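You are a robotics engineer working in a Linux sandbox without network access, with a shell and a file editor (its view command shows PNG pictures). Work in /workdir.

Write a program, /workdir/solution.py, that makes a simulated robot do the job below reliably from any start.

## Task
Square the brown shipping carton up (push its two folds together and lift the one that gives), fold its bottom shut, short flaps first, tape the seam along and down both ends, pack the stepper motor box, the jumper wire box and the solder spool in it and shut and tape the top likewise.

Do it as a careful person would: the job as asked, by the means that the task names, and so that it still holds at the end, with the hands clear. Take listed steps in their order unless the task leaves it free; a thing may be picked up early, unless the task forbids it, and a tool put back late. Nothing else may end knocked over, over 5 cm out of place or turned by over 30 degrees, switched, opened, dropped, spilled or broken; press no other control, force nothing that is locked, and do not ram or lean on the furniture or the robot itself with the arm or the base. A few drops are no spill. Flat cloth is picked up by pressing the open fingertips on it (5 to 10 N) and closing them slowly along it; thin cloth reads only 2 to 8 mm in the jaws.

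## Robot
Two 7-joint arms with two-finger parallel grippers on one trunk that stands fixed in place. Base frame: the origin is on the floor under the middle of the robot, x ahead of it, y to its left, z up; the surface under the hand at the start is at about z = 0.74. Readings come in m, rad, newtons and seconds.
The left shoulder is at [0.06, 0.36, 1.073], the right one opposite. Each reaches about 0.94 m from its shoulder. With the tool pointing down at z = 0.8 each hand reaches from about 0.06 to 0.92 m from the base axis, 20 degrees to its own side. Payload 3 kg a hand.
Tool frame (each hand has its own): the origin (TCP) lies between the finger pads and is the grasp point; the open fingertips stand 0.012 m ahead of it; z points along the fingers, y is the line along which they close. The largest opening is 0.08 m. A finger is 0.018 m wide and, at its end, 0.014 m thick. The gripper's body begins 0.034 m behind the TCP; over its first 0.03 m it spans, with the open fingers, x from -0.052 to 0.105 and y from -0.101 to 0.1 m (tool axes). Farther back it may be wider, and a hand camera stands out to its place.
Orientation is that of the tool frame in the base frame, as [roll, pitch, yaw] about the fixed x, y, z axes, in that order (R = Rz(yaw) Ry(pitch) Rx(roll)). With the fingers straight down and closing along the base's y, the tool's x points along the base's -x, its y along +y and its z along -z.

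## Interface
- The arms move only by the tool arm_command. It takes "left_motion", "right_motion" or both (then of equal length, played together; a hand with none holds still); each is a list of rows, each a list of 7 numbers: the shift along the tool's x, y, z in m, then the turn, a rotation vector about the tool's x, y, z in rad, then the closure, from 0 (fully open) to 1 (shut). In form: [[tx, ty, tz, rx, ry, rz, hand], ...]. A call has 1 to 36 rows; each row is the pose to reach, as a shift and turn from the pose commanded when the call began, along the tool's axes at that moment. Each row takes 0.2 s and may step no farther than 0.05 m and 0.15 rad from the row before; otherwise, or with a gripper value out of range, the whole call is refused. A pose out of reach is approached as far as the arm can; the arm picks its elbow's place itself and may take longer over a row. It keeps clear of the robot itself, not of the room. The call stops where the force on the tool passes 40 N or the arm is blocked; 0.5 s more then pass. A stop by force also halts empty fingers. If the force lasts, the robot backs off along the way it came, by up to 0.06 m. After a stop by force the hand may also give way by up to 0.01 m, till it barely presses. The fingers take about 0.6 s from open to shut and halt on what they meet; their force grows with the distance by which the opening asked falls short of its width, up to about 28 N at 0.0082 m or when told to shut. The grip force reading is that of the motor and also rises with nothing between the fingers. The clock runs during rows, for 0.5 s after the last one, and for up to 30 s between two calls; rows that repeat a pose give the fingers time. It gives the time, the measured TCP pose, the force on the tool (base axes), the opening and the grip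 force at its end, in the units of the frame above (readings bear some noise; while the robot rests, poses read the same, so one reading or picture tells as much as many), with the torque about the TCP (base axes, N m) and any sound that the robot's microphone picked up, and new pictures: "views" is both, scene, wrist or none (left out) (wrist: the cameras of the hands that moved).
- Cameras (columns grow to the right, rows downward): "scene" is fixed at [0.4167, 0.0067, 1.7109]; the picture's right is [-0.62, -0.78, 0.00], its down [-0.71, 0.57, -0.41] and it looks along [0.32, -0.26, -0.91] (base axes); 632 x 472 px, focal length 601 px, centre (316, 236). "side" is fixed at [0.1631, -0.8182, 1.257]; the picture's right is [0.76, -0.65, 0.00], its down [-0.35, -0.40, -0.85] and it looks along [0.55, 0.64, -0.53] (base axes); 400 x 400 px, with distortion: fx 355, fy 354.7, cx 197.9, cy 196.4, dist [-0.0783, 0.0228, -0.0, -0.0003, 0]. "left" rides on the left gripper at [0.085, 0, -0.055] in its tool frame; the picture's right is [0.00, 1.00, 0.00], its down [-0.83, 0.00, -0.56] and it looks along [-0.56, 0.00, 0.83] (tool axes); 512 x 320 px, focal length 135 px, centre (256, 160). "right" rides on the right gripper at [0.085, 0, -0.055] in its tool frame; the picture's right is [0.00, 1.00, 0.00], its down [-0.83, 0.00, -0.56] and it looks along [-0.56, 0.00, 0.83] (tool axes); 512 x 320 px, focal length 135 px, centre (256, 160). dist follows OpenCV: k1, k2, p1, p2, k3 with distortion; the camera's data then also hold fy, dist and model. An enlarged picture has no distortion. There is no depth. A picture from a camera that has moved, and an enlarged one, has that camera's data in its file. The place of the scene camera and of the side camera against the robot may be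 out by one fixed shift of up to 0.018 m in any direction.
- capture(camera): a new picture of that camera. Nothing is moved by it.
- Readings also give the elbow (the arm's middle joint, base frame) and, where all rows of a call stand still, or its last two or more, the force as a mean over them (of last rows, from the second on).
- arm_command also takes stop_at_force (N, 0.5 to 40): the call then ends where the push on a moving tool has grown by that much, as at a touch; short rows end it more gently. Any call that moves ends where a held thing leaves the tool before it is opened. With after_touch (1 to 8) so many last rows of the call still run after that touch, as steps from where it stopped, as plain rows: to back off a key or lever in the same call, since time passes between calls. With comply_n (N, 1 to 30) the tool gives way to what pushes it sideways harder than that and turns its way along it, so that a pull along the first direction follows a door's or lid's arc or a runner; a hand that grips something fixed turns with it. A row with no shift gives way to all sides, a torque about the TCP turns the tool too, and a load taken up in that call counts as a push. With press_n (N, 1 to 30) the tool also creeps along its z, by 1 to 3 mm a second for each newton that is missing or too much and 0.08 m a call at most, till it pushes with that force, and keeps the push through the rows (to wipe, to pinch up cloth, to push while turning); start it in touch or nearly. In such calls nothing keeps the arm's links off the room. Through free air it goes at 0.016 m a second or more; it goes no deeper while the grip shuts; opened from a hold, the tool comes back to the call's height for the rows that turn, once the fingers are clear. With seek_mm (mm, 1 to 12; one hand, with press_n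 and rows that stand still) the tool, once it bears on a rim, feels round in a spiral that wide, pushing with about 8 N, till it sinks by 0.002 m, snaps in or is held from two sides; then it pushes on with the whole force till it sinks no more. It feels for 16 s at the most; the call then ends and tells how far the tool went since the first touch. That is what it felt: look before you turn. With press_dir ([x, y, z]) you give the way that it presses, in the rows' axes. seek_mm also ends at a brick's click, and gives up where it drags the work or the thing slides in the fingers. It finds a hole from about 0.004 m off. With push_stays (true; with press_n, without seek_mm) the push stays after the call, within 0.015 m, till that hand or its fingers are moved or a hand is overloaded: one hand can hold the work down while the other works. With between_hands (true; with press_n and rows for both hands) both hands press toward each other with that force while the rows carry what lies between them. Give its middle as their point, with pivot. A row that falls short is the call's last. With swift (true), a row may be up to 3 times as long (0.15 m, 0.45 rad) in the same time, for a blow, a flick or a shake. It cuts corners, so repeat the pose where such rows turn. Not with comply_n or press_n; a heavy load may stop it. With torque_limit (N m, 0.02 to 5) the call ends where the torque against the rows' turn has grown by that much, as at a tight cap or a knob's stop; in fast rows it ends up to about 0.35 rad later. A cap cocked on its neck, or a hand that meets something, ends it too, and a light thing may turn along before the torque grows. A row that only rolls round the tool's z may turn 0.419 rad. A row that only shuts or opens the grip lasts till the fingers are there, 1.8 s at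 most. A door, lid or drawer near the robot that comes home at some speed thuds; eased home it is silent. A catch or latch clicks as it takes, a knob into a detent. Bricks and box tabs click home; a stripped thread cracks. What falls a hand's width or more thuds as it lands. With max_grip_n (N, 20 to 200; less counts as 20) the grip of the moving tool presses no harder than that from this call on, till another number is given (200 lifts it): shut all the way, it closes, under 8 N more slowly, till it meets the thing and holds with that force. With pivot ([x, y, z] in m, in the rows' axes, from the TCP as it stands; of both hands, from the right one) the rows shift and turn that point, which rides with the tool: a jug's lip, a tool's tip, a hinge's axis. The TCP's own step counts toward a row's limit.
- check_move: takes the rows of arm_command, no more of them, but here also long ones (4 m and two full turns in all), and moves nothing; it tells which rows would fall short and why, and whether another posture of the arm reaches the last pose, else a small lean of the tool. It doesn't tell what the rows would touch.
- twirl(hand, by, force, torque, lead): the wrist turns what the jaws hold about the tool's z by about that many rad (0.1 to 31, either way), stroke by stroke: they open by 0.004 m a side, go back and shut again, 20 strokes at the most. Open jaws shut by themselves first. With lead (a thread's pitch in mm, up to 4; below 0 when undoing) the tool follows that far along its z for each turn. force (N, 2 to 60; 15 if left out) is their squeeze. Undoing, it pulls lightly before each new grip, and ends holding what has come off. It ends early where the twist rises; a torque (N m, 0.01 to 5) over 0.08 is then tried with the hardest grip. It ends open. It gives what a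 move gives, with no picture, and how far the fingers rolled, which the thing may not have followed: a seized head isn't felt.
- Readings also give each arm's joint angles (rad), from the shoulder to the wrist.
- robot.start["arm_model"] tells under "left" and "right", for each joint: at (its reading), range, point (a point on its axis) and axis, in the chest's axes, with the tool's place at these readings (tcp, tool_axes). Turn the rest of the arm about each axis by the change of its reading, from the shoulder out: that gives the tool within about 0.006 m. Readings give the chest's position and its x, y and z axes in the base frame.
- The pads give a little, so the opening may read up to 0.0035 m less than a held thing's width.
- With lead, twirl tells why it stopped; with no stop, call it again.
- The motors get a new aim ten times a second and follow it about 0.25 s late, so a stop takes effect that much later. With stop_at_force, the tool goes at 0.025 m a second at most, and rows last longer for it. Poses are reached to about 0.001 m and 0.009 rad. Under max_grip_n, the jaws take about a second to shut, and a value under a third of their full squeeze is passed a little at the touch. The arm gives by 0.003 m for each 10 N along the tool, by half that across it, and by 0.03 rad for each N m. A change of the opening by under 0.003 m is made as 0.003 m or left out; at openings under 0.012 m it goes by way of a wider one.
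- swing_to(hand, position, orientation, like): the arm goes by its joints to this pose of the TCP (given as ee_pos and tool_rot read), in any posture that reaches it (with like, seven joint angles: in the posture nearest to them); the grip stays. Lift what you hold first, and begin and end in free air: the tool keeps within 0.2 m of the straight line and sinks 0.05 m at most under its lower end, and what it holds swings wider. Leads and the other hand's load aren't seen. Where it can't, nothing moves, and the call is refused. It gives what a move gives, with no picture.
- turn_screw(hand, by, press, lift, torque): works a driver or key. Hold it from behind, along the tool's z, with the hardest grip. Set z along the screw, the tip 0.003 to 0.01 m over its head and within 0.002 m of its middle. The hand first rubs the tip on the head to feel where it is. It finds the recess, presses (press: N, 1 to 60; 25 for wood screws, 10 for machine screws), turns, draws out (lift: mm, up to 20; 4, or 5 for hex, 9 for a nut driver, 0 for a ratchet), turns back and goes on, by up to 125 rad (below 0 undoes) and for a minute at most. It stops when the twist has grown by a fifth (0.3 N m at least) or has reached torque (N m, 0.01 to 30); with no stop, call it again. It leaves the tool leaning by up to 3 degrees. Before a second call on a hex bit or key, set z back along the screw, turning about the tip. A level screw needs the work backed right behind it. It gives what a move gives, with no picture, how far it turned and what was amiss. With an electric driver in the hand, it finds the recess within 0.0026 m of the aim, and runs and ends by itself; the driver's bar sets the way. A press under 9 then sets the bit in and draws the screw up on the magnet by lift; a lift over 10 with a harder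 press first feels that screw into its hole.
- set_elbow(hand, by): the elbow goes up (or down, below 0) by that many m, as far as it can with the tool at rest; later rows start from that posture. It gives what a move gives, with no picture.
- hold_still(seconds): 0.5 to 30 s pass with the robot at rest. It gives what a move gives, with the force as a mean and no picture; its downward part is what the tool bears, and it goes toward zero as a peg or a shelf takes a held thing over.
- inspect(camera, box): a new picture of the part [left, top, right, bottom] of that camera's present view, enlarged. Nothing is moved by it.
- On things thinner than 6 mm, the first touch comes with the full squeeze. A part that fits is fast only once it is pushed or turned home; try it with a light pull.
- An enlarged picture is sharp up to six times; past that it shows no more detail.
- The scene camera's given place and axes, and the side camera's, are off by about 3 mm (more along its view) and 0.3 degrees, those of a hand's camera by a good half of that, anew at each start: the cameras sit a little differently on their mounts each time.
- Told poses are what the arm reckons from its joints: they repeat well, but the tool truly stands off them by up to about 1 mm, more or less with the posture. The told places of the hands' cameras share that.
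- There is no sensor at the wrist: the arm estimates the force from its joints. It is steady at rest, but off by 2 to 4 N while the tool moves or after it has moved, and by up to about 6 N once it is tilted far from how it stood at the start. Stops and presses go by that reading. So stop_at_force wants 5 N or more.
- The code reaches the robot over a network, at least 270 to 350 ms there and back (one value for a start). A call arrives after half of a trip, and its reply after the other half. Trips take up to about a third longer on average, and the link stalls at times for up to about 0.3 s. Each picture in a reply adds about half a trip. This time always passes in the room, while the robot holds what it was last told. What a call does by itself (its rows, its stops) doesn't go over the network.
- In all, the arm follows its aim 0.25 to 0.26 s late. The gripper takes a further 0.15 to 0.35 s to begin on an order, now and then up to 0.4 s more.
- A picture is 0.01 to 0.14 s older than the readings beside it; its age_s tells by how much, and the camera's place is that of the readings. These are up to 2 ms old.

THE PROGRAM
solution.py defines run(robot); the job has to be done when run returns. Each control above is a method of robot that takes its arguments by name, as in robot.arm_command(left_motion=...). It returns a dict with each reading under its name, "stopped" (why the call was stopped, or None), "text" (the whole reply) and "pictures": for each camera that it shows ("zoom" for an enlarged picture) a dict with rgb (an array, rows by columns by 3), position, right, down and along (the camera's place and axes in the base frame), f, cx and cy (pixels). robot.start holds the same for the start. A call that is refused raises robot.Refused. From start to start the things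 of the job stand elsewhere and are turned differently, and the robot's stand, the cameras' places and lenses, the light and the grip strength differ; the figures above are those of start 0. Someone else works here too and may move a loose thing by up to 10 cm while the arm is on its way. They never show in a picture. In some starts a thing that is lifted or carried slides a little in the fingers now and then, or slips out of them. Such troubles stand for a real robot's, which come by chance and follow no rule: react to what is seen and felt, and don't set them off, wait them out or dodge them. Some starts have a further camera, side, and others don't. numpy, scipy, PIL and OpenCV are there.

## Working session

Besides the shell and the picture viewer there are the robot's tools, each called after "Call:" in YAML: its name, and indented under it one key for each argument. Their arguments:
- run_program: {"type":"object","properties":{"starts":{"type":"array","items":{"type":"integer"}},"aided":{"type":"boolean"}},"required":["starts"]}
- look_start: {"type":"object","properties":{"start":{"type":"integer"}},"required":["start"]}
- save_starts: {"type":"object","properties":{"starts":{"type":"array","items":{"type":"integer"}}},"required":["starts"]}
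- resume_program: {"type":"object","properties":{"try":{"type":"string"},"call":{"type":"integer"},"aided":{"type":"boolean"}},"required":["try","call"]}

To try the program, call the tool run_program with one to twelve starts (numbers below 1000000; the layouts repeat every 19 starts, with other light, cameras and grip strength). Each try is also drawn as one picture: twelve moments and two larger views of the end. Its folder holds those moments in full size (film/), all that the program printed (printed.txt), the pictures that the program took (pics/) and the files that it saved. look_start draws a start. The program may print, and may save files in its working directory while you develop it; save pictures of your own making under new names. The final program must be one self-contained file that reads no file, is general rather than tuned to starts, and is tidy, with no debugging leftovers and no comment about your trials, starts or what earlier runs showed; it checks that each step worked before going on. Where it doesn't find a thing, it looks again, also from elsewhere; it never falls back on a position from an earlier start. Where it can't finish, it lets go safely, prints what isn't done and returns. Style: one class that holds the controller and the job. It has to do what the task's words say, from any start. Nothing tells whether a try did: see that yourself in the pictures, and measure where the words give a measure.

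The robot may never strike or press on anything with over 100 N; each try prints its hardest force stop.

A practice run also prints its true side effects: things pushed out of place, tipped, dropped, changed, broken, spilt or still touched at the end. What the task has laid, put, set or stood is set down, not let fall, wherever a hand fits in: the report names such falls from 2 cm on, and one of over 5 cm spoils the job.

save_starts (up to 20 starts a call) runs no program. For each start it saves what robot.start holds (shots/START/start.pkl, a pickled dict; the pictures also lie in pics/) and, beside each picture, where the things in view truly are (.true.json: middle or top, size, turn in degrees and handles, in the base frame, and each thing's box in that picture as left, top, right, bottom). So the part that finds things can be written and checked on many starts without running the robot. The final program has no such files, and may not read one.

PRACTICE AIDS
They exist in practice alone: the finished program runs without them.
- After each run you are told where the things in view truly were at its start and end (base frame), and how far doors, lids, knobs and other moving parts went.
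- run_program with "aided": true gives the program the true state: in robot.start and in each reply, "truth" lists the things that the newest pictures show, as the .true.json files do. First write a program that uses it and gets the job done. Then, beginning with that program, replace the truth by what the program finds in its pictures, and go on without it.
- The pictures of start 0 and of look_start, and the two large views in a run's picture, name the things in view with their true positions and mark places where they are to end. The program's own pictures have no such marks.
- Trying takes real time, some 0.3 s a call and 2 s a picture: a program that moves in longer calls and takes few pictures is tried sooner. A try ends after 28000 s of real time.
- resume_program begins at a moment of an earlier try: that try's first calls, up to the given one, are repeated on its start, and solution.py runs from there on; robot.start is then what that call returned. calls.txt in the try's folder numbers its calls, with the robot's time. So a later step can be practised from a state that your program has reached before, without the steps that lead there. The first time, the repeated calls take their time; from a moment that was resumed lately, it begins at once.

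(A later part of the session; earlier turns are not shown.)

```bash
cd /workdir; cat src/4_steps.py
```

```text
    # ------------------------------------------------------------------ the flat carton

    def drag_flat(self, centre, goal):
        """Slides the flat carton to the goal under the right hand's open fingertips."""
        press, end = centre + Z * 0.019, goal + Z * 0.019
        self.move(right=(press + Z * 0.15, down(0), 0))
        self.confirm()
        self.move(right=[(press + Z * 0.04,), (press + Z * 0.012, None, None, 0.07), (press, None, None, 0.015)])
        self.move(right=[(end,), (end + Z * 0.12,)], speed=0.12)

    def turn_flat(self, centre, angle):
        """Slides and turns the flat carton along its path under both hands' fingertips."""
        path = flat_path(centre, angle)
        middle = (path[0][1] + path[-1][1]) / 2

        def hands(place, turn, height):
            return [(place + rot(Z, turn - middle) @ Y * side * 0.1 + Z * height, down(turn - middle - side * 90), 0.7)
                    for side in SIDES.values()]

        self.move_both([hands(*path[0], 0.15), hands(*path[0], 0.09)])
        self.confirm()
        self.move_both(paced(0.1, hands(*path[0], 0.031)) + paced(0.015, hands(*path[0], 0.0195)))
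        self.move_both([hands(*pose, 0.0195) for pose in path[1:]], speed=0.1)
        self.move_both([hands(*path[-1], 0.15)])

    def square_up(self, centre, angle, risen=0):
        """Pushes the two folds together, lifts the right one and bends the creases past square.

        centre is that of the carton when flat, risen the angle by which its short walls stand already.
        """
        u = rot(Z, angle) @ X
        across = np.cross(Z, u)
        fixed = centre + u * FLAT_LENGTH / 2
        crease = fixed - u * 0.22
        upright = frame(-Z, u), frame(-Z, -u)

        def beside(clear, height):
            return [(centre + side * u * (FLAT_LENGTH / 2 + clear) + Z * height, axes, 0.3)
                    for side, axes in zip(SIDES.values(), upright)]

        def hands(wall, push=0.0):
            give = u * push / 2400
            tilt = rot(across, np.interp(wall, [20, 45], [0, 22]))
            room = max(0, 0.019 - 0.068 * cos(wall) / sin(wall)) + max(0, wall - 112) * 0.0012
            stop = fixed + u * (0.018 + room) - give + Z * 0.003 + tilt @ (Z * TIP - u * FINGER_WIDTH / 2)
            lean = rot(across, np.interp(wall, [55, 105], [0, 35]))
            fold = crease - u * (0.15 * cos(wall) + CARD * sin(wall)) + give + Z * (CARD + WIDTH * sin(wall))
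            depth = np.interp(wall, [30, 80], [0.005, 0.017])
            return (stop, tilt @ upright[0]), (fold + lean @ (Z * (TIP - depth) - u * FINGER_WIDTH / 2), lean @ upright[1])

        if risen:
            for clear, height in ((0.04, 0.15), (0.03, 0)):
                self.move_both([[(tcp + side * u * clear + Z * height, axes, 0.3)
                                 for side, (tcp, axes) in zip(SIDES.values(), hands(risen))]])
        else:
            self.move_both([beside(0.025, 0.15), beside(0.025, 0.08)])
            self.confirm()
            self.move_both([beside(0.025, 0.04)] + paced(0.05, beside(0.025, 0.015), beside(0.007, 0.015)))
            self.move_both([hands(2, 28)], speed=0.02)
            self.move_both([hands(wall, 28) for wall in range(3, 12)], speed=0.04)
        self.move_both([hands(wall, max(2, 28 * (12 / wall) ** 1.6)) for wall in range(min(max(12, risen), 60), 61, 2)], speed=0.05)
        self.move_both([hands(wall) for wall in (*range(63, 114, 3), *range(114, 135, 2))], speed=0.08)
        self.call('hold_still', seconds=2)
        self.move(right=[(hands(wall)[1][0] + Z * 0.0006 * (134 - wall),) for wall in range(134, 85, -4)], speed=0.1)
        self.move(left=self.shifted('left', u * 0.04 + Z * 0.2) + (upright[0],),
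                  right=self.shifted('right', Z * 0.04 - u * 0.09) + (upright[1],))

    # ------------------------------------------------------------------ turning the carton

    def roll_over(self, centre, yaw, half, hold, goal, last_yaw, swing, lean):
        """Takes the carton between both hands and rolls it a quarter turn away from the robot.

        half is half its size between the hands, hold the point pressed as seen from its centre,
        goal where that centre is set down and swing the height that it needs on the way.
        """
        def hands(middle, turn, roll, clear):
            axes = rot(Z, turn) @ rot(Y, roll)
            poses = []
            for side in SIDES.values():
                tool = frame(-side * Y * cos(lean) + X * sin(lean), -X)
                tcp = touching(hold + side * Y * (half + clear), side * Y, tool, 0.55)
                poses.append((middle + axes @ tcp, axes @ tool, 0.55))
            return poses

        high = [np.r_[point[:2], TABLE + swing] for point in (centre, goal)]
        self.move_both([hands(centre + Z * 0.1, yaw, 0, 0.07)])
        self.confirm()
        self.move_both([hands(centre, yaw, 0, 0.025)])
        free = self.force('left') - self.force('right')
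        self.move_both([hands(centre, yaw, 0, -0.004)], speed=0.04)
        if (self.force('left') - self.force('right') - free) @ rot(Z, yaw) @ Y < 6:
            raise RuntimeError('the carton is not between the hands')
        self.move_both([hands(high[0], yaw, 0, -0.004)], speed=0.1)
        self.move_both([hands(high[0] + (high[1] - high[0]) * part, yaw + (last_yaw - yaw) * part, 90 * part, -0.004)
                        for part in np.linspace(0, 1, 14)[1:]] + [hands(goal + Z * 0.012, last_yaw, 90, -0.004)], speed=0.15)
        self.move_both([hands(goal, last_yaw, 90, -0.004), hands(goal, last_yaw, 90, 0.006)], speed=0.03)
        self.move_both([hands(goal, last_yaw, 90, 0.04), hands(goal + Z * 0.1, last_yaw, 90, 0.07)])

    def swivel(self, centre, yaw, rim):
        """Lifts the carton by its short flaps, which holds it square, and turns it round to the station."""
        def hands(part, height, closure):
            turn, middle = yaw + (STATION_YAW - yaw) * part, centre + (STATION - centre) * part
            return [(middle + rot(Z, turn) @ (side * (X * LENGTH / 2 + Y * 0.012)) + Z * (rim - TABLE + height),
                     down(turn - side * 90, -5), closure) for side in SIDES.values()]

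        self.move(**{hand: self.turning(hand, pose[0], yaw - SIDES[hand] * 90, -5) for hand, pose in zip(SIDES, hands(0, 0.14, 0))})
        self.confirm()
        self.move_both([hands(0, 0.1, 0.4), hands(0, 0.056, 0.4)], speed=0.12)
        self.move_both([hands(0, 0.056, 1)] * 2, max_grip_n=20)
        self.move_both([hands(part, 0.066, 1) for part in np.linspace(0, 1, 12)], speed=0.1)
        self.move_both([hands(1, 0.056, 1)], speed=0.03)
        self.move_both([hands(1, 0.056, 0.6)] * 4 + [hands(1, 0.14, 0.6)])

    # ------------------------------------------------------------------ flaps

    def fold_short_flaps(self, centre, yaw, rim):
        """Pushes both short flaps in, and so far down that they stay level.

        The open hands straddle the end walls, askew so as to fit between the long flaps. Their inner fingers do the work.
        """
        def hands(inward, height, lean=5):
            poses = []
            for side in SIDES.values():
                tool = rot(Z, yaw) @ rot(Y, side * lean) @ rot(X, -side * 10) @ down(-32 - side * 90)
                pad = np.array([side * (LENGTH / 2 - inward), 0, rim - TABLE - CARD + height])
                poses.append((centre + rot(Z, yaw) @ pad - tool @ (Z * TIP - Y * OPENING / 2), tool, 0))
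            return poses

        self.move(**{hand: self.turning(hand, pose[0], yaw - 32 - SIDES[hand] * 90, -10) + [pose]
                     for hand, pose in zip(SIDES, hands(-0.04, 0.11, -10))})
        self.confirm()
        self.move_both([hands(-0.04, 0.05, -6)], speed=0.12)
        self.move_both([hands(-0.02, 0.05, -3), hands(0.005, 0.045, 0), hands(0.03, 0.033), hands(0.035, 0)], speed=0.06)
        self.move_both([hands(0.033, -0.02), hands(0.025, -0.031), hands(0.017, -0.035)], speed=0.03)
        self.call('hold_still', seconds=5)
        self.move_both([hands(0.033, -0.02), hands(0.03, 0.02), hands(0.015, 0.12)], speed=0.15)

    def on_long_flaps(self, centre, yaw, rim, angle, reach, tool, face, push=0.0, closure=0.0):
        """Both hands on the outer (face 1) or inner (face -1) faces of the long flaps."""
        axes = rot(Z, yaw)
        poses = []
        for side in SIDES.values():
            along = Z * cos(angle) - side * Y * sin(angle)
            normal = face * (side * Y * cos(angle) + Z * sin(angle))
            point = side * Y * WIDTH / 2 + Z * (rim - TABLE) + along * reach + normal * (CARD / 2 - push / STIFFNESS)
            poses.append((centre + axes @ touching(point, normal, tool(side), closure), axes @ tool(side), closure))
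        return poses

    def spread_long_flaps(self, centre, yaw, rim):
        """Bends both long flaps outwards, so that a hand fits into the carton."""
        def hands(angle, reach=0.06, push=0.0):
            return self.on_long_flaps(centre, yaw, rim, angle, reach, lambda side: down(-side * 90, -20), -1, push)

        self.move_both([hands(9, 0.14)])
        self.confirm()
        self.move_both([hands(17, 0.058)])
        self.move_both([hands(angle, 0.056, 5) for angle in range(0, -111, -10)], speed=0.08)
        self.move_both([hands(-70), hands(-35), hands(-25, 0.14)], speed=0.15)

    def fold_long_flaps(self, centre, yaw, rim, first):
        """Pushes both long flaps from the angle first until they lie shut."""
        def hands(angle, push=0.0):
            pitch = np.interp(angle, [60, 90], [60, 55])
            reach = np.interp(angle, [0, 30, 60, 90], [0.06, 0.055, 0.045, 0.04])
            return self.on_long_flaps(centre, yaw, rim, angle, reach, lambda side: down(side * 90, pitch), 1, push)

        self.move_both([[(p + Z * 0.1, axes, closure) for p, axes, closure in hands(first, -130)]])
        self.confirm()
        self.move_both([hands(first, -70)])
        self.move_both([hands(angle, 3) for angle in np.linspace(first, 30, 10)], speed=0.07)
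        self.move_both([hands(angle, 8) for angle in range(40, 91, 10)], speed=0.06)
        self.move_both([hands(90, -130), [(p + Z * 0.1,) for p, _, _ in hands(10, -130)]], speed=0.15)

    def hold_flaps_shut(self, centre, yaw, rim):
        """The left hand presses both long flaps shut at the carton's near end."""
        axes = down(yaw, -8)
        tcp = touching(centre + rot(Z, yaw) @ X * -0.09 + Z * (rim - TABLE + CARD / 2), Z, axes, 0)
        self.move(left=(tcp + Z * 0.11, axes, 0))
        self.confirm()
        self.move(left=(tcp + Z * 0.055,))
        self.move(left=[(tcp + Z * height, None, closure) for height, closure in (
            (0.042, 0.15), (0.032, 0.3), (0.02, 0.4), (-0.005, 0.45))], speed=0.035)

    # ------------------------------------------------------------------ tape

    def slide_gun(self, place, goals, yaw, lean):
        """Presses the right hand's fingertips on the side of the gun's roll and draws it along the goals."""
        press = touching(Z * 0.052, Z, down(yaw, lean), 0.55)
        self.move(right=self.turning('right', place + press + Z * 0.2, yaw, lean) + [(place + press + Z * 0.08, None, 0.55)])
        place = place + self.confirm(['right'], 0.02)
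        self.move(right=[(place + press + Z * 0.015, None, None, 0.08), (place + press, None, None, 0.015)])
        self.move(right=[(goal + press,) for goal in goals], speed=0.08)
        self.move(right=self.shifted('right', Z * 0.15))
        self.gun = goals[-1], self.gun[1]

    def steer_gun(self, place, yaw):
        """Grips the handle of the gun that lies on its plate, and turns it on the table."""
        backwards = 0 if -80 < yaw < 180 else 180
        turns = np.linspace(hand_yaw('right', yaw + backwards), GUN_YAW + backwards, 13)
        self.move(right=self.turning('right', gun_grip(place, yaw) + Z * 0.13, turns[0]))
        place = place + self.confirm(['right'], 0.02)
        self.move(right=[(gun_grip(place, yaw) + Z * 0.04, None, 0.2), (gun_grip(place, yaw), None, None, 0.06)])
        self.move(right=[(None, None, 1)] * 2, max_grip_n=20)
        self.move(right=[(gun_grip(place, turn - backwards), down(turn)) for turn in turns], turn=0.5)
        self.release('right', 0.2)
        self.move(right=self.shifted('right', Z * 0.12))
        self.gun = place, GUN_YAW

    def topple_gun(self, place, yaw, turn):
        """Pinches the roll of the gun that stands on edge, draws it into the open and lays it over onto its plate."""
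        def hand(angle, height=0.108):
            tilt = rot(np.cross(Z, plate), angle)
            return CLEARING - plate * 0.051 + tilt @ (Z * height - plate * 0.029), tilt @ down(GUN_YAW)

        first = 30 + wrap(yaw - 30, 180)
        plate = rot(Z, yaw - first + GUN_YAW + turn) @ X
        self.move(right=self.turning('right', place + Z * 0.26, first))
        place = place + self.confirm(['right'], 0.02)
        self.move(right=[(place + Z * 0.16,), (place + Z * 0.108, None, None, 0.06)])
        self.move(right=[(None, None, 1)] * 2, max_grip_n=20)
        self.move(right=[hand(angle) for angle in range(0, 46, 9)], speed=0.07, turn=0.5)
        self.release('right', 0)
        self.move(right=[hand(45, 0.17) + (None, 0.06), hand(0, 0.23)])
        self.gun = CLEARING, yaw - first + GUN_YAW

    def flip_gun(self, place, yaw):
        """Hangs the gun that lies plate up from its tail, and lays it down the other way, trailing its nose."""
        def hand(along, height, lean=0.0):
            return CLEARING + rot(Z, GUN_YAW) @ X * way * along + Z * height, down(GUN_YAW, -way * lean)

        tail = place + rot(Z, yaw) @ np.array([-0.167, 0.029, 0.029])
        first = 30 + wrap(yaw - 30, 180)
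        way = -round(cos(yaw - first))
        self.move(right=self.turning('right', tail + Z * 0.2, first))
        tail = tail + self.confirm(['right'], 0.02)
        self.move(right=[(tail + Z * 0.04, None, 0.2), (tail, None, None, 0.06)])
        self.move(right=[(None, None, 1)] * 2, max_grip_n=20)
        self.move(right=[((tail + place) / 2 + Z * 0.2,), (place + Z * 0.32,), hand(0.05, 0.32)], speed=0.1, turn=0.5)
        self.move(right=[(None, None, 1)] * 2, max_grip_n=200)
        self.move(right=[hand(0.05, 0.32, 28), hand(0.05, 0.283, 28), hand(-0.05, 0.245, 20), hand(-0.14, 0.15),
                         hand(-0.173, 0.045), hand(-0.175, 0.029) + (None, 0.03)], speed=0.08, turn=0.4)
        self.release('right', 0.2)
        self.move(right=self.shifted('right', Z * 0.15))
        self.gun = CLEARING, GUN_YAW + 90 - 90 * way

    def take_gun(self):
        """Looks at the gun from close by, grips its handle and lifts it."""
        above = gun_grip(*self.gun) + Z * 0.13
        self.move(right=(above, down(self.gun[1]), 0))
        place, yaw, turn = self.find_gun(['right'])
        grip = gun_grip(place, yaw)
        if turn or np.linalg.norm(grip + Z * 0.13 - self.aim['right'][0]) > 0.02:
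            raise RuntimeError('the tape gun has been moved')
        self.gun_home = self.gun_home or self.gun
        self.move(right=[(grip + Z * 0.03, down(yaw, GUN_LEAN), 0.2), (grip + Z * 0.008, None, None, 0.06), (grip, None, None, 0.02)])
        self.seize('right', 200)
        self.carry('right', [(grip + Z * 0.02, None, None, 0.05), (grip + Z * 0.07, None, None, 0.12)])

    def carry_gun(self, path):
        """Carries the gun and makes sure that it has not slid: its handle has to darken the top of the hand's picture."""
        self.carry('right', path)
        green = self.call('capture', camera='right')['pictures']['right']['rgb'][..., 1]
        rows, columns = green.shape
        if np.median(green[:rows // 2, columns * 2 // 5:columns * 3 // 5]) > green.mean() / 3:
            raise RuntimeError('the tape gun has slid in the fingers')

    def gun_off_carton(self):
        """Waypoints that take the hanging gun off the carton, wherever its roller is."""
        (centre, yaw), (tcp, axes) = self.carton, self.aim['right']
        roller = tcp + axes @ down(0, GUN_LEAN).T @ (GUN_ROLLER - GUN_GRIP)
        along, aside, height = (roller - centre) @ rot(Z, yaw)
        out, clear = rot(Z, yaw) @ X * np.sign(along) * 0.02, RIM_BOTTOM_UP - TABLE + 0.04
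        return [(tcp + out, None, None, 0.06), (tcp + out + Z * max(0, clear - height),),
                gun_pose(centre, yaw, np.clip(along, -0.05, 0.05), clear, 0, aside=-0.23)] * bool(aside > -0.18)

    def put_gun_back(self):
        grip, axes = gun_grip(*self.gun_home), down(self.gun_home[1], GUN_LEAN)
        hanging = self.gun_off_carton() + [(GUN_WAY,), (GUN_WAY, axes)] if self.aim['right'][1][2, 2] > -0.9 else []
        self.carry('right', hanging + [(grip + Z * 0.07, axes), (grip + Z * 0.015, None, None, 0.06), (grip, None, None, 0.025)])
        self.release('right', 0.2)
        self.move(right=self.shifted('right', Z * 0.12))
        self.gun = self.gun_home

    def steady_carton(self, top, yaw):
        """The left hand makes way for the gun and presses on the carton's edge instead."""
        axes = rot(Z, yaw)
        tool = axes @ down(-90, -35)
        edge = touching(top + axes @ np.array([0.02, WIDTH / 2 - 0.015, 0]), Z, tool, 0)
        self.move(left=[self.shifted('left', Z * 0.04 - axes @ X * 0.02), (top + axes @ np.array([-0.1, 0.14, 0.08]),),
                        (edge + axes @ Y * 0.06 + Z * 0.05, tool, 0), (edge + Z * 0.012,)])
        self.move(left=(edge - Z * 0.006,), speed=0.03)

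    def run_tape(self, centre, yaw, rim):
        """Rolls tape up the far wall, along the seam and down the near wall, and cuts it there.

        The seam counts as taped if the tape was heard to run all the way in one piece.
        """
        top = centre + Z * (rim - TABLE + CARD / 2)
        end, radius, gun = (LENGTH + CARD) / 2, ROLLER_RADIUS, partial(gun_pose, top, yaw)
        wall = end + radius

        def roll(*poses, speed=0.03):
            self.heard = ''
            self.move(right=[gun(*pose) for pose in poses], speed=speed, turn=0.25)
            return self.heard

        self.carry_gun([(GUN_WAY,), (GUN_WAY, gun(0, 0, 0)[1]), gun(0.05, 0.03, 0, aside=-0.2)])
        self.carry_gun([gun(wall + 0.023, 0.03, 0) + (None, 0.12), gun(wall + 0.018, -TAIL, 0)])
        weight = self.force('right')[2]
        for wind in (5, 7, 9):
            if 'rip' in roll((wall, -TAIL, 0), (wall, -TAIL, 0, -wind), (wall, -0.022, 3, -wind - 3)):
                break
            roll((wall + 0.012, -0.022, 3), (wall + 0.012, -TAIL, 0), speed=0.06)
        else:
            raise RuntimeError('the tape does not take hold')
        seam = roll((wall, -0.015, 5, -wind - 4), (wall, -0.004, 8, -4), (end + 0.002, 0.004, 14), (end, radius, 18),
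                    (end - 0.022, radius, 20), (end - 0.022, radius - 0.002, 20))
        gun = partial(gun, shorter=np.clip((7 + weight - self.force('right')[2]) / STIFFNESS, -0.004, 0.003))
        seam += roll((end - 0.022, radius - 0.002, 20), speed=0.02)
        self.steady_carton(top, yaw)
        seam += roll((0.03, 0.008, 28), (0.04 - end, 0.007, 42), (-end, 0.007, 58), speed=0.07)
        seam += roll((-end - 0.008, 0.006, 60), (-wall - 0.004, 0.001, 66), (-wall - 0.004, -0.004, 72))
        for wind in (3, 6, 9):
            seam += roll((-wall, -0.009, 73, wind), (-wall, -0.02, 73, wind + 1))
            if 'rip' in roll((-wall, -TAIL, 73, wind + 3)):
                self.taped = rim if seam.count('rip') > 3 and 'snap' not in seam else None
                break
            roll((-wall - 0.006, -TAIL, 73), (-wall - 0.006, -0.009, 73), speed=0.06)
        roll((-wall, -TAIL, 60, 2), (-wall, 0.002 - TAIL, 48, 2))
        for out, tilt in ((0.006, 38), (0.004, 30), (0.002, 22)):
            if 'snap' in roll((-end - out, 0.007 - TAIL, tilt)):
                break
```

```bash
cd /workdir; cat src/3_vision.py; cat dev/build.sh dev/final.sh dev/j.py dev/b.sh
```

```text
    # ------------------------------------------------------------------ looking

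    def learn_cameras(self):
        """Notes each camera's colour cast and how it sits on its hand."""
        for name in CAMERAS:
            picture = self.call('capture', camera=name)['pictures'][name]
            self.cameras[name] = {key: picture[key] for key in ('position', 'right', 'down', 'along', 'f', 'cx', 'cy')}
            self.cameras[name].update(shift=np.zeros(3), cast=colour_cast(picture), size=picture['rgb'].shape[1::-1],
                                      pose=self.pose(name) if name in SIDES else None)

    def camera(self, name):
        camera = self.cameras[name]
        if name not in SIDES:
            return dict(camera, position=camera['position'] + camera['shift'])
        (then, first), (now, axes) = camera['pose'], self.pose(name)
        turn = axes @ first.T
        return dict(camera, position=now + turn @ (camera['position'] - then),
                    **{key: turn @ camera[key] for key in ('right', 'down', 'along')})

    def robot_parts(self, camera):
        """The parts of the robot that can hide things from this camera."""
        parts = []
        for hand, side in SIDES.items():
            (tcp, axes), half = self.pose(hand), self.gap(hand) / 2
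            tool = [np.r_[block((-0.011, 0.011), (way * (half - 0.001), way * (half + 0.016)), [0.013]),
                          block((-0.014, 0.014), (way * (half - 0.001), way * (half + 0.03)), [-0.036])] for way in (1, -1)]
            tool.append(block((-0.05, 0.026), (-0.104, 0.104), (-0.1, -0.034)))
            if hand != camera:
                tool += [block((0.03, 0.108), (-0.045, 0.045), (-0.08, -0.03)), block((-0.055, 0.055), (-0.055, 0.055), (-0.3, -0.1))]
                joints = tcp - axes[:, 2] * WRIST, self.reading[hand + '_elbow'], SHOULDER * [1, side, 1]
                bulks = [block(*[(-size, size)] * 3) + joint for size, joint in zip((0.07, 0.07, 0.065), joints)]
                bulks.append(block((-0.12, 0.12), (-0.12, 0.12), (-0.05, 0.05)) + joints[0] + unit(joints[1] - joints[0]) * 0.09)
                parts += [np.vstack([bulks[0], bulks[1], bulks[3]]), np.vstack(bulks[1:3])]
            parts += [tcp + part @ axes.T for part in tool]
        eye = self.camera(camera)
        return [part for part in parts if ((part - eye['position']) @ eye['along']).max() > 0.03]

    def view(self, name, screens=(), around=None):
        """A new picture with its colour maps, blank where the robot or the screens hide things; enlarged round given points."""
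        camera = self.camera(name)
        if around is None:
            picture, middle = self.call('capture', camera=name)['pictures'][name], STATION
        else:
            pixels, middle = np.clip(project(camera, around), 0, camera['size']), around.mean(axis=0)
            box = np.r_[pixels.min(axis=0), pixels.max(axis=0)].astype(int)
            if min(box[2:] - box[:2]) < 12:
                return None
            picture = self.call('inspect', camera=name, box=box.tolist())['pictures']['zoom']
        picture = dict(picture, position=picture['position'] + camera['shift'])
        scale = np.clip((middle - camera['position']) @ camera['along'], 0.08, None) / picture['f']
        free = 1 - silhouette(picture, [*self.robot_parts(name), *screens])
        maps = {colour: values * free for colour, values in colour_maps(picture, camera['cast'], scale).items()}
        return dict(picture, scale=scale, free=free, **maps)

    def measure(self, model, guesses, steps, cameras, screens=()):
        """Fits a model that is near one of the guesses to enlarged pictures. Gives its parameters and their likeness."""
        guesses = np.atleast_2d(guesses)
        points = np.vstack([part for guess in guesses for _, parts in model(*guess) for part in parts])
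        around = np.vstack([points + corner for corner in block((-0.04, 0.04), (-0.04, 0.04), [0])])
        views = self.views = [view for view in (self.view(name, screens, around) for name in cameras) if view]
        found = max((fit(views, model, guess, steps) for guess in guesses), key=lambda found: match(views, model(*found)))
        return found, likeness(views, model(*found))

    def search(self, model, rests, steps, camera, screens, within=BENCH):
        """Seeks a model all over a box's floor in one camera's picture. Gives its parameters and their likeness."""
        view = self.view(camera, screens)
        colour, parts = model(*STATION[:2], 0, *rests[0])[0]
        area = cv2.countNonZero(silhouette(view, parts))
        _, _, stats, centres = cv2.connectedComponentsWithStats(np.uint8(view[colour] > 0))
        best = (None, 0)
        for centre, rest in product(centres[1:][(stats[1:, 4] > area / 8) & (stats[1:, 4] < area * 8)], rests):
            guesses = []
            for yaw in range(0, 360, 20):
                anchor = np.vstack(model(0, 0, yaw, *rest)[0][1]).mean(axis=0)
                guesses.append((*(back_project(view, centre + 0.5, anchor[2]) - anchor)[:2], yaw, *rest))
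            guess = max(guesses, key=lambda guess: match([view], model(*guess)))
            if distance(np.r_[guess[:2], TABLE], within) < 0:
                found = fit([view], model, guess, steps)
                best = max(best, (found, likeness([view], model(*found))), key=lambda result: result[1])
        return best

    def locate(self, what, model, near, rests, steps, cameras, screens=()):
        """A model's parameters: x, y, yaw and the rest, for which there may be several guesses.

        They are measured near the given (place, yaw), else sought all over the table and from other places too.
        """
        def measured(*guesses):
            self.found, sure = self.measure(model, guesses, steps, cameras, screens)
            return sure > enough

        self.sought, self.screens, enough = model, screens, SURE.get(what, 0.8)
        if near and measured(*((*near[0][:2], near[1], *rest) for rest in rests)):
            return self.found
        hands, results = [name for name in cameras if name in SIDES], []
        for places in zip(*(LOOKOUTS[hand] for hand in hands)):
            self.go_home(*hands)
            self.move(**{hand: (np.array(place),) for hand, place in zip(hands, places)})
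            results += [self.search(model, rests, steps, camera, screens) for camera in ('scene', *hands)]
            for rough, sure in sorted(results, key=lambda result: -result[1]):
                if sure > enough - 0.1 and measured(rough):
                    return self.found
        raise LookupError(f'the {what} is not to be seen')

    def find(self, name, cameras, near=None, screens=()):
        """The (place, yaw) of a thing that lies on the table."""
        x, y, yaw = self.locate(name, partial(placed, LOOKS[name]), near, [()], first_steps(name), cameras, screens)
        return np.array([x, y, TABLE]), yaw

    def find_items(self, names, cameras, screens=()):
        """Looks for the things to pack. A pose that is known already is kept if the pictures bear it out."""
        for name in names:
            known = self.items.get(name)
            place, yaw = self.find(name, cameras, known, screens)
            if not known or np.linalg.norm(place - known[0]) > 0.007 or abs(yaw - known[1]) > 5:
                self.items[name] = place, yaw

    def find_gun(self, cameras, screens=()):
        """Measures the tape gun. Gives its place, its yaw and its turn about the handle."""
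        x, y, yaw, turn, *_ = self.locate(GUN, resting_gun, self.gun, GUN_RESTS, (0.006, 0.006, 8, 0, 0, 0), cameras, screens)
        self.gun = np.array([x, y, TABLE]), GUN_YAW + wrap(yaw - GUN_YAW)
        return *self.gun, turn

    def find_flat(self, near=None):
        """The flat carton's centre and the way from its raised fold to the other, told by the slots between its flaps."""
        def slot(angle):
            points = block(np.arange(0.02, 0.05, 0.001), np.r_[-0.115:-0.06:0.005, 0.065:0.12:0.005], [0.008])
            depth = 0
            for view in self.views:
                pixels = np.float32(project(view, centre + points @ rot(Z, -angle)) - 0.5).reshape(30, -1, 2)
                in_sight = cv2.remap(view['free'], pixels, None, cv2.INTER_NEAREST).all(axis=0)
                if in_sight.sum() > 4:
                    profile = np.median(cv2.remap(tints(view)[..., 2], pixels, None, cv2.INTER_LINEAR)[:, in_sight], axis=1)
                    depth += min(np.median(profile[:6]), np.median(profile[-6:])) - profile.min()
            return depth

        centre, yaw = self.find(FLAT, tuple(SIDES), near)
        return centre, 90 + wrap(max((yaw, yaw + 180), key=slot) - 90)

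    def align_scene_camera(self, centre, angle):
        """Corrects the scene camera's place by the flat carton, as the hands' cameras have measured it."""
        found, sure = self.measure(partial(placed, LOOKS[FLAT]), (*centre[:2], angle), first_steps(FLAT), ['scene'])
        shift = self.cameras['scene']['shift'] + np.r_[centre[:2] - found[:2], 0]
        if sure > 0.65 and np.linalg.norm(shift) < 0.03:
            self.cameras['scene']['shift'] = shift

    def find_lying(self):
        """Measures the carton on its side. Gives the middle of that side, its angle and that of the short walls."""
        x, y, angle, wall = self.lying = self.locate('carton', lying_carton, (self.lying, self.lying[2]), [self.lying[3:]],
                                                     (0.01, 0.01, 4, 10), CAMERAS)
        if abs(wrap(angle - 90)) > 90:
            angle, wall = angle + 180, 180 - wall
        return np.array([x, y, TABLE]), 90 + wrap(angle - 90), wall

    def find_standing(self, rim, *flaps):
        """Measures the standing carton, whose flaps should be at one of these (short, long) angles.

        Gives its centre, its yaw, its skew and the two angles.
        """
        x, y, yaw, *angles = self.locate('carton', partial(standing_carton, rim), self.carton, [(0, *angles) for angles in flaps],
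                                         (0.008, 0.008, 4, 4, 15, 15), CAMERAS)
        self.carton = np.array([x, y, TABLE]), self.carton[1] + wrap(yaw - self.carton[1], 180)
        return *self.carton, *angles

    def expect(self, name, place, yaw):
        self.sought, self.found, self.screens = partial(placed, HUES.get(name, LOOKS[name])), np.r_[place[:2], yaw], ()

    def confirm(self, cameras=CAMERAS, tolerance=0.01):
        """With hands about to touch the thing that was found last, makes sure that it is still there. Gives how far off it looks."""
        steps = np.r_[0.006, 0.006, np.zeros(len(self.found) - 2)]
        found, _ = self.measure(self.sought, self.found, steps, cameras, self.screens)
        there, here = (max(likeness(self.views, [layer]) for layer in self.sought(*pose)) for pose in (self.found, found))
        offset = np.r_[found[:2] - self.found[:2], 0]
        if here < 0.5 or np.linalg.norm(offset) > tolerance and here > there + 0.03:
            raise RuntimeError('the thing has been moved')
        return offset
#!/bin/bash
# build.sh exp.py [try call] : dev build of solution.py
cd /workdir
python3 - "$@" <<'P'
import sys,glob,pickle
s=''.join(open(f).read() for f in sorted(glob.glob('src/[0-9]_*.py')))
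R={}
if len(sys.argv)>2:
    st=pickle.load(open(sorted(glob.glob(f'runs/{sys.argv[2]}*/states.pkl'),key=len)[0],'rb')); n=int(sys.argv[3]); R={'n':n,'state':st[n]}
s+=f'\n\nRESUME={R!r}\n'+open('dev/tail.py').read()+open(sys.argv[1]).read()
open('solution.py','w').write(s); compile(s,'s','exec')
P
#!/bin/bash
cd /workdir; cat src/[0-9]_*.py src/7_run.txt > solution.py; python3 -m py_compile solution.py; wc solution.py
def main(b): b.job()
#!/bin/bash
python3 /workdir/dev/brief.py "$@" | grep -av "roll |r.*LIM\|alig s q9\|lies l q[6-9]\| q0 $\|meas slr q[89]\|meas s\?l q[5-9].*err(-\?[0-7],-\?[0-7],\|s[0-9]* scene q[3-6].*tape gun$" | grep -av "^   s[0-9]\|flat car err(-\?[0-7],-\?[0-7],\|meas sr q8.*,0,0,0) d[0-9]* tape gun err(-\?[0-8],-\?[0-8],-\?[01]\.[0-9])$\|^  #.*held thing left" | cut -c1-150
```

```bash
cd /workdir; cp -r src tmp/src_088; dev/build.sh dev/j.py; python3 -c "import solution"; cat dev/tail.py | head -120
```

```text
# ======================= development harness =======================
import sys, re, pickle, traceback
np.set_printoptions(precision=4, suppress=True, linewidth=200)
LOG = open('log.txt', 'w')
def log(*a): print(*a, file=LOG, flush=True)
A = np.array
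class Dev(CartonPacker):
    def __init__(s, robot):
        s.T = {}; s.stage_no = 0; s.n = RESUME.get('n', 0); s.states = {}; s.pend = None
        super().__init__(robot)
        s.__dict__.update(pickle.loads(RESUME['state']) if RESUME else {})
        if RESUME and 'gun_home' not in pickle.loads(RESUME['state']): s.gun = None
        s.note(robot.start)
        for c in s.cameras.values(): c.setdefault('shift', np.zeros(3))
    def note(s, o):
        for t in o.get('truth', []) or []: s.T[t['name'].replace('brown shipping carton', 'c')] = dict(t, n=s.n)
    def save(s):
        s.states[s.n] = pickle.dumps({k: v for k, v in s.__dict__.items() if k not in ('robot', 'reading', 'T', 'n', 'states', 'pend', 'views', 'sought', 'vlog') and not callable(v)})
        if s.pend:
            tag, hs, o = s.pend; s.pend = None
            extra = [re.sub(r'out of reach, approached as far as the arm can: row \d+', 'out of reach', l)[:140] for l in o['text'].split('\n') if l and not l.startswith(('time_s', 'left_', 'right_', 'chest', 'left joints', 'right joints', 'stops so far'))]
            out = f"#{s.n} t{o['time_s']:.0f} {tag}"
            for h in hs:
                e = np.round((s.pose(h)[0] - s.aim[h][0]) * 1000).astype(int); q = A(o[h + '_joint angles'])
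                lo, hi = A(s.robot.start.get('arm_model', LIM)[h]['range']).T if False else LIM
                m = np.minimum(q - lo, hi - q)
                out += f" |{h[0]} e{e.tolist()} F{np.round(o[h + '_force']).astype(int).tolist()}" + (f" gap{o[h + '_finger_gap'] * 1000:.1f}" if o[h + '_grasp_force'] > 5 else '') + (f" LIM q{np.round(q, 2).tolist()}" if m.min() < .15 else '')
            log(out.replace(', ', ','), *extra)
    def call(s, control, **k):
        s.save(); s.n += 1
        if s.n == RESUME.get('n', 0) + 760: raise SystemError('call cap')
        try: o = super().call(control, **k)
        except Exception as e:
            log('#', s.n, 'REFUSED', control, str(e)[:300]); raise
        if o.get('pictures'): s.note(o); Dev.lastpic = list(o['pictures'].values())[0]['rgb']
        if control in ('arm_command', 'swing_to'):
            tag = [f.name for f in traceback.extract_stack() if f.name not in ('call', 'move', 'move_both', 'move_hand', 'carry', 'swing', 'grip', '<listcomp>', '<lambda>')][-1]
            s.pend = (tag[:12], [h for h in SIDES if h + '_motion' in k or k.get('hand') == h], o)
        return o
    def finish(s):
        s.save(); pickle.dump(s.states, open('states.pkl', 'wb'))
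    def peek(s, *cams, tag=''):
        n0 = s.n + 1
        for c in cams or ('scene',): s.call('capture', camera=c)
        new = {k: t for k, t in s.T.items() if t['n'] >= n0}
        log('   PEEK', s.n, tag, ' '.join(''.join(w[0] for w in k.split()[1:]) + ':%.0f' % t['now'] for k, t in sorted(new.items()) if 'now' in t),
            *[f"{k[:8]}:{t.get('centre', t.get('top'))} y{t.get('yaw')}" + (f" t{t['tilt']}" if t.get('tilt') else '') for k, t in new.items() if k == 'c inside' or ('I' in tag and k in SIZES) or ('G' in tag and 'tape' in k)])
        return new
    def true_flat(s):
        new = s.peek('scene')
        if 'c back wall' not in new: new.update(s.peek('right', 'left'))
        a = A(new['c back wall']['pivot']); u = unit(np.cross(A(new['c back wall']['axis']) * [1, 1, 0], Z)); a[2] = TABLE
        log('   flat', a + .185 * u, np.degrees(np.arctan2(u[1], u[0])))
        return a + 0.185 * u, np.degrees(np.arctan2(u[1], u[0]))
    def true_box(s, near, tag=''):
        t = s.peek('scene', tag=tag)['c inside']
        return A([*t['top'][:2], TABLE]), near + wrap(t['yaw'] - near, 180)
    def true_side(s):
        new = s.peek('scene'); t = new['c inside']; a = wrap(t['yaw'] + 90, 180)
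        c = A([*t['top'][:2], TABLE]) + rot(Z, a) @ A([.045, -.0765 * cos(180 - s.T['c back wall']['now']), 0])
        log('   side', c, a); return c, a
    def zoom(s, cam, p, size):
        if cam in SIDES or not hasattr(s, 'cam_' + cam):
            c = s.call('capture', camera=cam)['pictures'][cam]; setattr(s, 'cam_' + cam, dict(c, rgb=np.zeros(c['rgb'].shape[:2] + (0,))))
        c = getattr(s, 'cam_' + cam)
        d = A(p) - c['position']; z = d @ c['along']; u = c['cx'] + c['f'] * (d @ c['right']) / z; v = c['cy'] + c['f'] * (d @ c['down']) / z; r = c['f'] * size / z / 2
        H, W = c['rgb'].shape[:2]
        return s.call('inspect', camera=cam, box=[int(max(0, u - r)), int(max(0, v - r)), int(min(W, u + r)), int(min(H, v + r))])
    def tr(s, model, found):
        """truth against a fit"""
        T = {k: t for k, t in s.T.items() if t['n'] >= s.n - 2}; fn = getattr(model, 'func', model).__name__
        try:
            if fn == 'resting_gun':
                w = T['red tape gun']; name = GUN; per = 360; d = A(w['centre']) - w['handles'][0]; yaw = w['yaw']
                if found[3] == 180: yaw = np.degrees(np.arctan2(d[1], d[0])) + 10.9
                t = (*(w['handles'][0] + rot(Z, yaw) @ rot(Y, -found[4]) @ rot(X, found[3]) @ A([.125, .029, 0]))[:2], yaw); extra = f" tilt{w['tilt']} dz{d[2] * 1e3:.0f}" if w['tilt'] or found[3] else ''
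            elif fn == 'placed':
                name = [k for k, v in [*LOOKS.items(), *HUES.items()] if v is model.args[0]][0]
                if name == FLAT:
                    w = T['c back wall']; a = A(w['pivot']); u = unit(np.cross(A(w['axis']) * [1, 1, 0], Z)); t = (*(a + .185 * u)[:2], np.degrees(np.arctan2(u[1], u[0]))); per = 180
                elif name == ON_END: return name
                else: w = T[name]; t = (*w['centre'][:2], w['yaw'] - 90); per = 1 if name == SPOOL else 360
                extra = f" tilt{w['tilt']}" if w.get('tilt') else ''
            else:
                name = fn[:8]; per = 180; extra = ' T ' + ' '.join(''.join(w[0] for w in k.split()[1:]) + ':%.0f' % t['now'] for k, t in sorted(T.items()) if 'now' in t and (k == 'c back wall' or abs(t['now']) > 1.5 and 'flap' in k and abs(t['now'] - 90) > .7))
                ws = [t for k, t in T.items() if 'wall' in k]; b = T['c back wall']; c = T['c']
                t = (*((A(b['centre']) + c['centre']) / 2)[:2], c['yaw'])
            return f"{name[:8]} err({(found[0] - t[0]) * 1e3:.0f},{(found[1] - t[1]) * 1e3:.0f},{wrap(found[2] - t[2], per):.1f}){extra}"
        except KeyError:
            if fn == 'resting_gun': return GUN
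            if fn != 'placed' and 'c inside' in T:
                w = T['c inside']; return f"{name} err~({(found[0] - w['top'][0]) * 1e3:.0f},{(found[1] - w['top'][1]) * 1e3:.0f},{wrap(found[2] - w['yaw'], 180):.1f}){extra}"
            return name[:8] + (extra if fn != 'placed' else '')
    def measure(s, model, guess, steps, cameras, screens=()):
        f, q = super().measure(model, guess, steps, cameras, screens)
        who = traceback.extract_stack()[-2].name
        log(f"   m{s.n} {who[:4]} {''.join(c[0] for c in cameras)} q{q * 100:.0f} ({f[0]:.3f},{f[1]:.3f},{','.join('%.0f' % v for v in f[2:])}) d{np.hypot(*(f[:2] - np.atleast_2d(guess)[0][:2])) * 1e3:.0f}", s.tr(model, f))
        if os.environ.get('DRAW', '1'):
            ims = []
            for v in s.views:
                im = np.ascontiguousarray(v['rgb'][..., ::-1]); im[v['free'] == 0] //= 2
                for _, parts in model(*f): cv2.drawContours(im, cv2.findContours(silhouette(v, parts), cv2.RETR_LIST, cv2.CHAIN_APPROX_NONE)[0], -1, (0, 255, 255), 1)
                ims.append(cv2.resize(im, (400, 250)))
            if ims: cv2.imwrite(f'm{s.n:03d}.jpg', np.hstack(ims))
        return f, q
    def search(s, model, rest, steps, camera, *a):
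        f, q = super().search(model, rest, steps, camera, *a)
        log(f"   s{s.n} {camera} q{q * 100:.0f}", '' if f is None else f"({f[0]:.3f},{f[1]:.3f},{','.join('%.0f' % v for v in f[2:])}) " + s.tr(model, f)); return f, q
    def job(s, last=99):
        if not s.cameras: s.go_home(); s.learn_cameras()
        st = s.stages()
        for i in range(s.stage_no, min(last, len(st))):
            s.stage_no = i; s.save(); log(f'== {i} {st[i][0]} @{s.n} t{s.reading["time_s"]:.0f}'); s.see_through(st[i][1])
        s.stage_no = i + 1; s.go_home(); log('== DONE', s.n)
import os, builtins
def print(*a, **k):
    if k: return builtins.print(*a, **k)
    log('!!', *a)
```

Call:
run_program:
  starts: [58,59,60,65,66,70,73,33,34,35]
  aided: true

```text
start 58: the program ran to its end; ended at 891 s after 503 calls; force stops 2, the hardest at 40 N; side effects: none; picture: runs/089_start58/film.png
truly, at the start (base frame, m): stepper motor box middle [0.751, -0.094, 0.764], turned 139.0 degrees; brown shipping carton inside top [0.529, -0.103, 0.818], turned 160.0 degrees; jumper wire box middle [0.696, 0.024, 0.755], turned 73.0 degrees; solder spool middle [0.505, 0.133, 0.755], turned -120.0 degrees; brown shipping carton left top flap middle [0.518, -0.237, 0.748], turned to 0.0 degrees (shut 90.0, open 0.0); brown shipping carton front top flap middle [0.484, -0.229, 0.742], turned to 0.0 degrees (shut 90.0, open 0.0); brown shipping carton left wall middle [0.547, -0.157, 0.748], turned to 2.0 degrees (shut 90.0, open 0.0); red tape gun middle [0.636, -0.584, 0.769], turned 12.0 degrees; brown shipping carton back top flap middle [0.343, -0.178, 0.751], turned to 0.0 degrees (shut 90.0, open 0.0); brown shipping carton left bottom flap middle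 [0.575, -0.077, 0.748], turned to 0.0 degrees (shut 90.0, open 0.0); purple resistor block middle [0.612, 0.468, 0.765], turned -90.0 degrees; blue resistor block middle [0.682, 0.468, 0.765], turned -90.0 degrees; brown shipping carton front bottom flap middle [0.543, -0.061, 0.742], turned to 0.0 degrees (shut 90.0, open 0.0); brown shipping carton back wall middle [0.372, -0.095, 0.751], turned to 178.0 degrees (shut 90.0, open 0.0); brown shipping carton back bottom flap middle [0.402, -0.011, 0.751], turned to 0.0 degrees (shut 90.0, open 0.0); transistor block middle [0.612, 0.52, 0.766], turned -90.0 degrees
truly, at the end (base frame, m): brown shipping carton middle [0.548, 0.027, 0.792], turned 22.0 degrees; stepper motor box middle [0.591, -0.07, 0.797], turned -158.0 degrees; brown shipping carton inside top [0.578, -0.044, 0.748], turned 22.0 degrees; jumper wire box middle [0.578, -0.038, 0.758], turned -158.0 degrees; solder spool middle [0.569, -0.016, 0.788], turned -112.0 degrees; brown shipping carton left top flap middle [0.512, -0.07, 0.836], turned to 95.1 degrees (shut 90.0, open 0.0); brown shipping carton front top flap middle [0.563, -0.008, 0.843], turned to 90.4 degrees (shut 90.0, open 0.0); brown shipping carton back top flap middle [0.598, -0.077, 0.843], turned to 90.4 degrees (shut 90.0, open 0.0); brown shipping carton left wall middle [0.477, -0.086, 0.792], turned to 87.4 degrees (shut 90.0, open 0.0); brown shipping carton back wall middle [0.613, -0.113, 0.792], turned to 92.6 degrees (shut 90.0, open 0.0); brown shipping carton right top flap middle [0.649, -0.016, 0.836], turned to 94.7 degrees (shut 90.0, open 0.0); purple resistor block middle [0.612, 0.468, 0.765], turned -90.0 degrees; brown shipping carton left bottom flap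 middle [0.512, -0.07, 0.745], turned to 89.7 degrees (shut 90.0, open 0.0); brown shipping carton front bottom flap middle [0.563, -0.008, 0.742], turned to 90.0 degrees (shut 90.0, open 0.0); transistor block middle [0.612, 0.52, 0.766], turned -90.0 degrees; blue resistor block middle [0.682, 0.468, 0.765], turned -90.0 degrees
truly, parts that move: brown shipping carton left top flap turns from 90 (shut) to 0 (open) degrees: 0 at the start, 0 to 159.4 on the way, 95.1 at the end; brown shipping carton front top flap turns from 90 (shut) to 0 (open) degrees: 0 at the start, -110.1 to 90.4 on the way, 90.4 at the end; brown shipping carton left wall turns from 90 (shut) to 0 (open) degrees: 2 at the start, 2 to 131.7 on the way, 87.4 at the end; brown shipping carton back top flap turns from 90 (shut) to 0 (open) degrees: 0 at the start, -110 to 90.4 on the way, 90.4 at the end; brown shipping carton left bottom flap turns from 90 (shut) to 0 (open) degrees: 0 at the start, 0 to 151.8 on the way, 89.7 at the end; brown shipping carton front bottom flap turns from 90 (shut) to 0 (open) degrees: 0 at the start, 0 to 90.3 on the way, 90 at the end; brown shipping carton back wall turns from 90 (shut) to 0 (open) degrees: 178 at the start, 48.3 to 178 on the way, 92.6 at the end; brown shipping carton back bottom flap turns from 90 (shut) to 0 (open) degrees: 0 at the start, 0 to 90.3 on the way, 90 at the end

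start 59: the program ran to its end; ended at 841 s after 468 calls; force stops 1, the hardest at 40 N; side effects: none; picture: runs/089_start59/film.png
truly, at the start (base frame, m): brown shipping carton middle [0.562, -0.084, 0.742], turned -93.0 degrees; stepper motor box middle [0.848, -0.01, 0.764], turned 120.0 degrees; brown shipping carton inside top [0.518, -0.081, 0.818], turned -93.0 degrees; jumper wire box middle [0.636, 0.107, 0.755], turned 81.0 degrees; solder spool middle [0.813, 0.094, 0.755], turned 71.0 degrees; brown shipping carton back top flap middle [0.642, -0.239, 0.751], turned to 0.0 degrees (shut 90.0, open 0.0); brown shipping carton back wall middle [0.553, -0.234, 0.751], turned to 178.0 degrees (shut 90.0, open 0.0); brown shipping carton back bottom flap middle [0.465, -0.228, 0.751], turned to 0.0 degrees (shut 90.0, open 0.0); brown shipping carton front top flap middle [0.651, -0.089, 0.742], turned to 0.0 degrees (shut 90.0, open 0.0); brown shipping carton left top flap middle [0.649, -0.054, 0.748], turned to 0.0 degrees (shut 90.0, open 0.0); brown shipping carton left wall middle [0.564, -0.049, 0.748], turned to 2.0 degrees (shut 90.0, open 0.0); brown shipping carton front bottom flap middle [0.473, -0.079, 0.742], turned to 0.0 degrees (shut 90.0, open 0.0); brown shipping carton left bottom flap middle [0.479, -0.044, 0.748], turned to 0.0 degrees (shut 90.0, open 0.0); purple resistor block middle [0.712, 0.418, 0.765], turned -90.0 degrees; red tape gun middle [0.693, -0.579, 0.769], turned 2.0 degrees; transistor block middle [0.712, 0.47, 0.766], turned -90.0 degrees
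truly, at the end (base frame, m): brown shipping carton middle [0.551, 0.029, 0.792], turned 21.0 degrees; stepper motor box middle [0.594, -0.066, 0.798], turned -158.0 degrees; brown shipping carton inside top [0.579, -0.042, 0.748], turned 21.0 degrees; jumper wire box middle [0.582, -0.033, 0.759], turned 21.0 degrees; solder spool middle [0.573, -0.011, 0.789], turned -173.0 degrees; brown shipping carton left top flap middle [0.513, -0.066, 0.837], turned to 93.8 degrees (shut 90.0, open 0.0); brown shipping carton front top flap middle [0.565, -0.006, 0.843], turned to 90.4 degrees (shut 90.0, open 0.0); brown shipping carton back top flap middle [0.6, -0.076, 0.843], turned to 90.4 degrees (shut 90.0, open 0.0); brown shipping carton left wall middle [0.478, -0.082, 0.792], turned to 87.5 degrees (shut 90.0, open 0.0); brown shipping carton back wall middle [0.613, -0.111, 0.792], turned to 92.5 degrees (shut 90.0, open 0.0); brown shipping carton right top flap middle [0.652, -0.015, 0.835], turned to 95.7 degrees (shut 90.0, open 0.0); brown shipping carton left bottom flap middle [0.513, -0.066, 0.746], turned to 90.2 degrees (shut 90.0, open 0.0); brown shipping carton front bottom flap middle [0.565, -0.006, 0.742], turned to 90.0 degrees (shut 90.0, open 0.0); purple resistor block middle [0.712, 0.418, 0.765], turned -90.0 degrees; brown shipping carton right wall middle [0.687, 0.0, 0.792], turned to 87.5 degrees (shut 90.0, open 0.0); brown shipping carton back bottom flap middle [0.6, -0.076, 0.742], turned to 90.0 degrees (shut 90.0, open 0.0)
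truly, parts that move: brown shipping carton back top flap turns from 90 (shut) to 0 (open) degrees: 0 at the start, -110.2 to 90.5 on the way, 90.4 at the end; brown shipping carton back wall turns from 90 (shut) to 0 (open) degrees: 178 at the start, 48.8 to 178 on the way, 92.5 at the end; brown shipping carton back bottom flap turns from 90 (shut) to 0 (open) degrees: 0 at the start, 0 to 90.5 on the way, 90 at the end; brown shipping carton front top flap turns from 90 (shut) to 0 (open) degrees: 0 at the start, -110 to 90.4 on the way, 90.4 at the end; brown shipping carton left top flap turns from 90 (shut) to 0 (open) degrees: 0 at the start, 0 to 157.4 on the way, 93.8 at the end; brown shipping carton left wall turns from 90 (shut) to 0 (open) degrees: 2 at the start, 2 to 131.2 on the way, 87.5 at the end; brown shipping carton front bottom flap turns from 90 (shut) to 0 (open) degrees: 0 at the start, 0 to 90.5 on the way, 90 at the end; brown shipping carton left bottom flap turns from 90 (shut) to 0 (open) degrees: 0 at the start, 0 to 156.3 on the way, 90.2 at the end

start 60: the program ran to its end; ended at 847 s after 469 calls; force stops 0; side effects: none; picture: runs/089_start60/film.png
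truly, at the start (base frame, m): brown shipping carton middle [0.566, -0.166, 0.742], turned -85.0 degrees; stepper motor box middle [0.548, 0.082, 0.764], turned -117.0 degrees; brown shipping carton inside top [0.521, -0.17, 0.818], turned -85.0 degrees; jumper wire box middle [0.809, 0.116, 0.755], turned 179.0 degrees; solder spool middle [0.716, -0.063, 0.755], turned 126.0 degrees; brown shipping carton back bottom flap middle [0.489, -0.323, 0.751], turned to 0.0 degrees (shut 90.0, open 0.0); brown shipping carton back wall middle [0.578, -0.316, 0.751], turned to 178.0 degrees (shut 90.0, open 0.0); brown shipping carton front bottom flap middle [0.477, -0.174, 0.742], turned to 0.0 degrees (shut 90.0, open 0.0); brown shipping carton left bottom flap middle [0.478, -0.138, 0.748], turned to 0.0 degrees (shut 90.0, open 0.0); purple resistor block middle [0.612, 0.368, 0.765], turned -90.0 degrees; brown shipping carton left wall middle [0.563, -0.131, 0.748], turned to 2.0 degrees (shut 90.0, open 0.0); blue resistor block middle [0.682, 0.368, 0.765], turned -90.0 degrees; brown shipping carton back top flap middle [0.666, -0.309, 0.751], turned to 0.0 degrees (shut 90.0, open 0.0); transistor block middle [0.612, 0.42, 0.766], turned -90.0 degrees; brown shipping carton front top flap middle [0.654, -0.159, 0.742], turned to 0.0 degrees (shut 90.0, open 0.0); capacitor block middle [0.682, 0.42, 0.766], turned -90.0 degrees
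truly, at the end (base frame, m): brown shipping carton middle [0.549, 0.035, 0.792], turned 22.0 degrees; stepper motor box middle [0.592, -0.058, 0.797], turned -158.0 degrees; brown shipping carton inside top [0.577, -0.037, 0.748], turned 22.0 degrees; jumper wire box middle [0.578, -0.025, 0.758], turned -158.0 degrees; solder spool middle [0.569, -0.004, 0.788], turned -151.0 degrees; brown shipping carton front top flap middle [0.563, -0.001, 0.843], turned to 90.4 degrees (shut 90.0, open 0.0); brown shipping carton left top flap middle [0.511, -0.061, 0.837], turned to 93.7 degrees (shut 90.0, open 0.0); purple resistor block middle [0.612, 0.368, 0.765], turned -90.0 degrees; brown shipping carton back top flap middle [0.598, -0.07, 0.843], turned to 90.4 degrees (shut 90.0, open 0.0); brown shipping carton left wall middle [0.476, -0.077, 0.792], turned to 87.4 degrees (shut 90.0, open 0.0); transistor block middle [0.612, 0.42, 0.766], turned -90.0 degrees; brown shipping carton back wall middle [0.612, -0.106, 0.792], turned to 92.6 degrees (shut 90.0, open 0.0); blue resistor block middle [0.682, 0.368, 0.765], turned -90.0 degrees; brown shipping carton right top flap middle [0.649, -0.01, 0.835], turned to 96.2 degrees (shut 90.0, open 0.0); block holder middle [0.647, 0.42, 0.748], turned -90.0 degrees; capacitor block middle [0.682, 0.42, 0.766], turned -90.0 degrees
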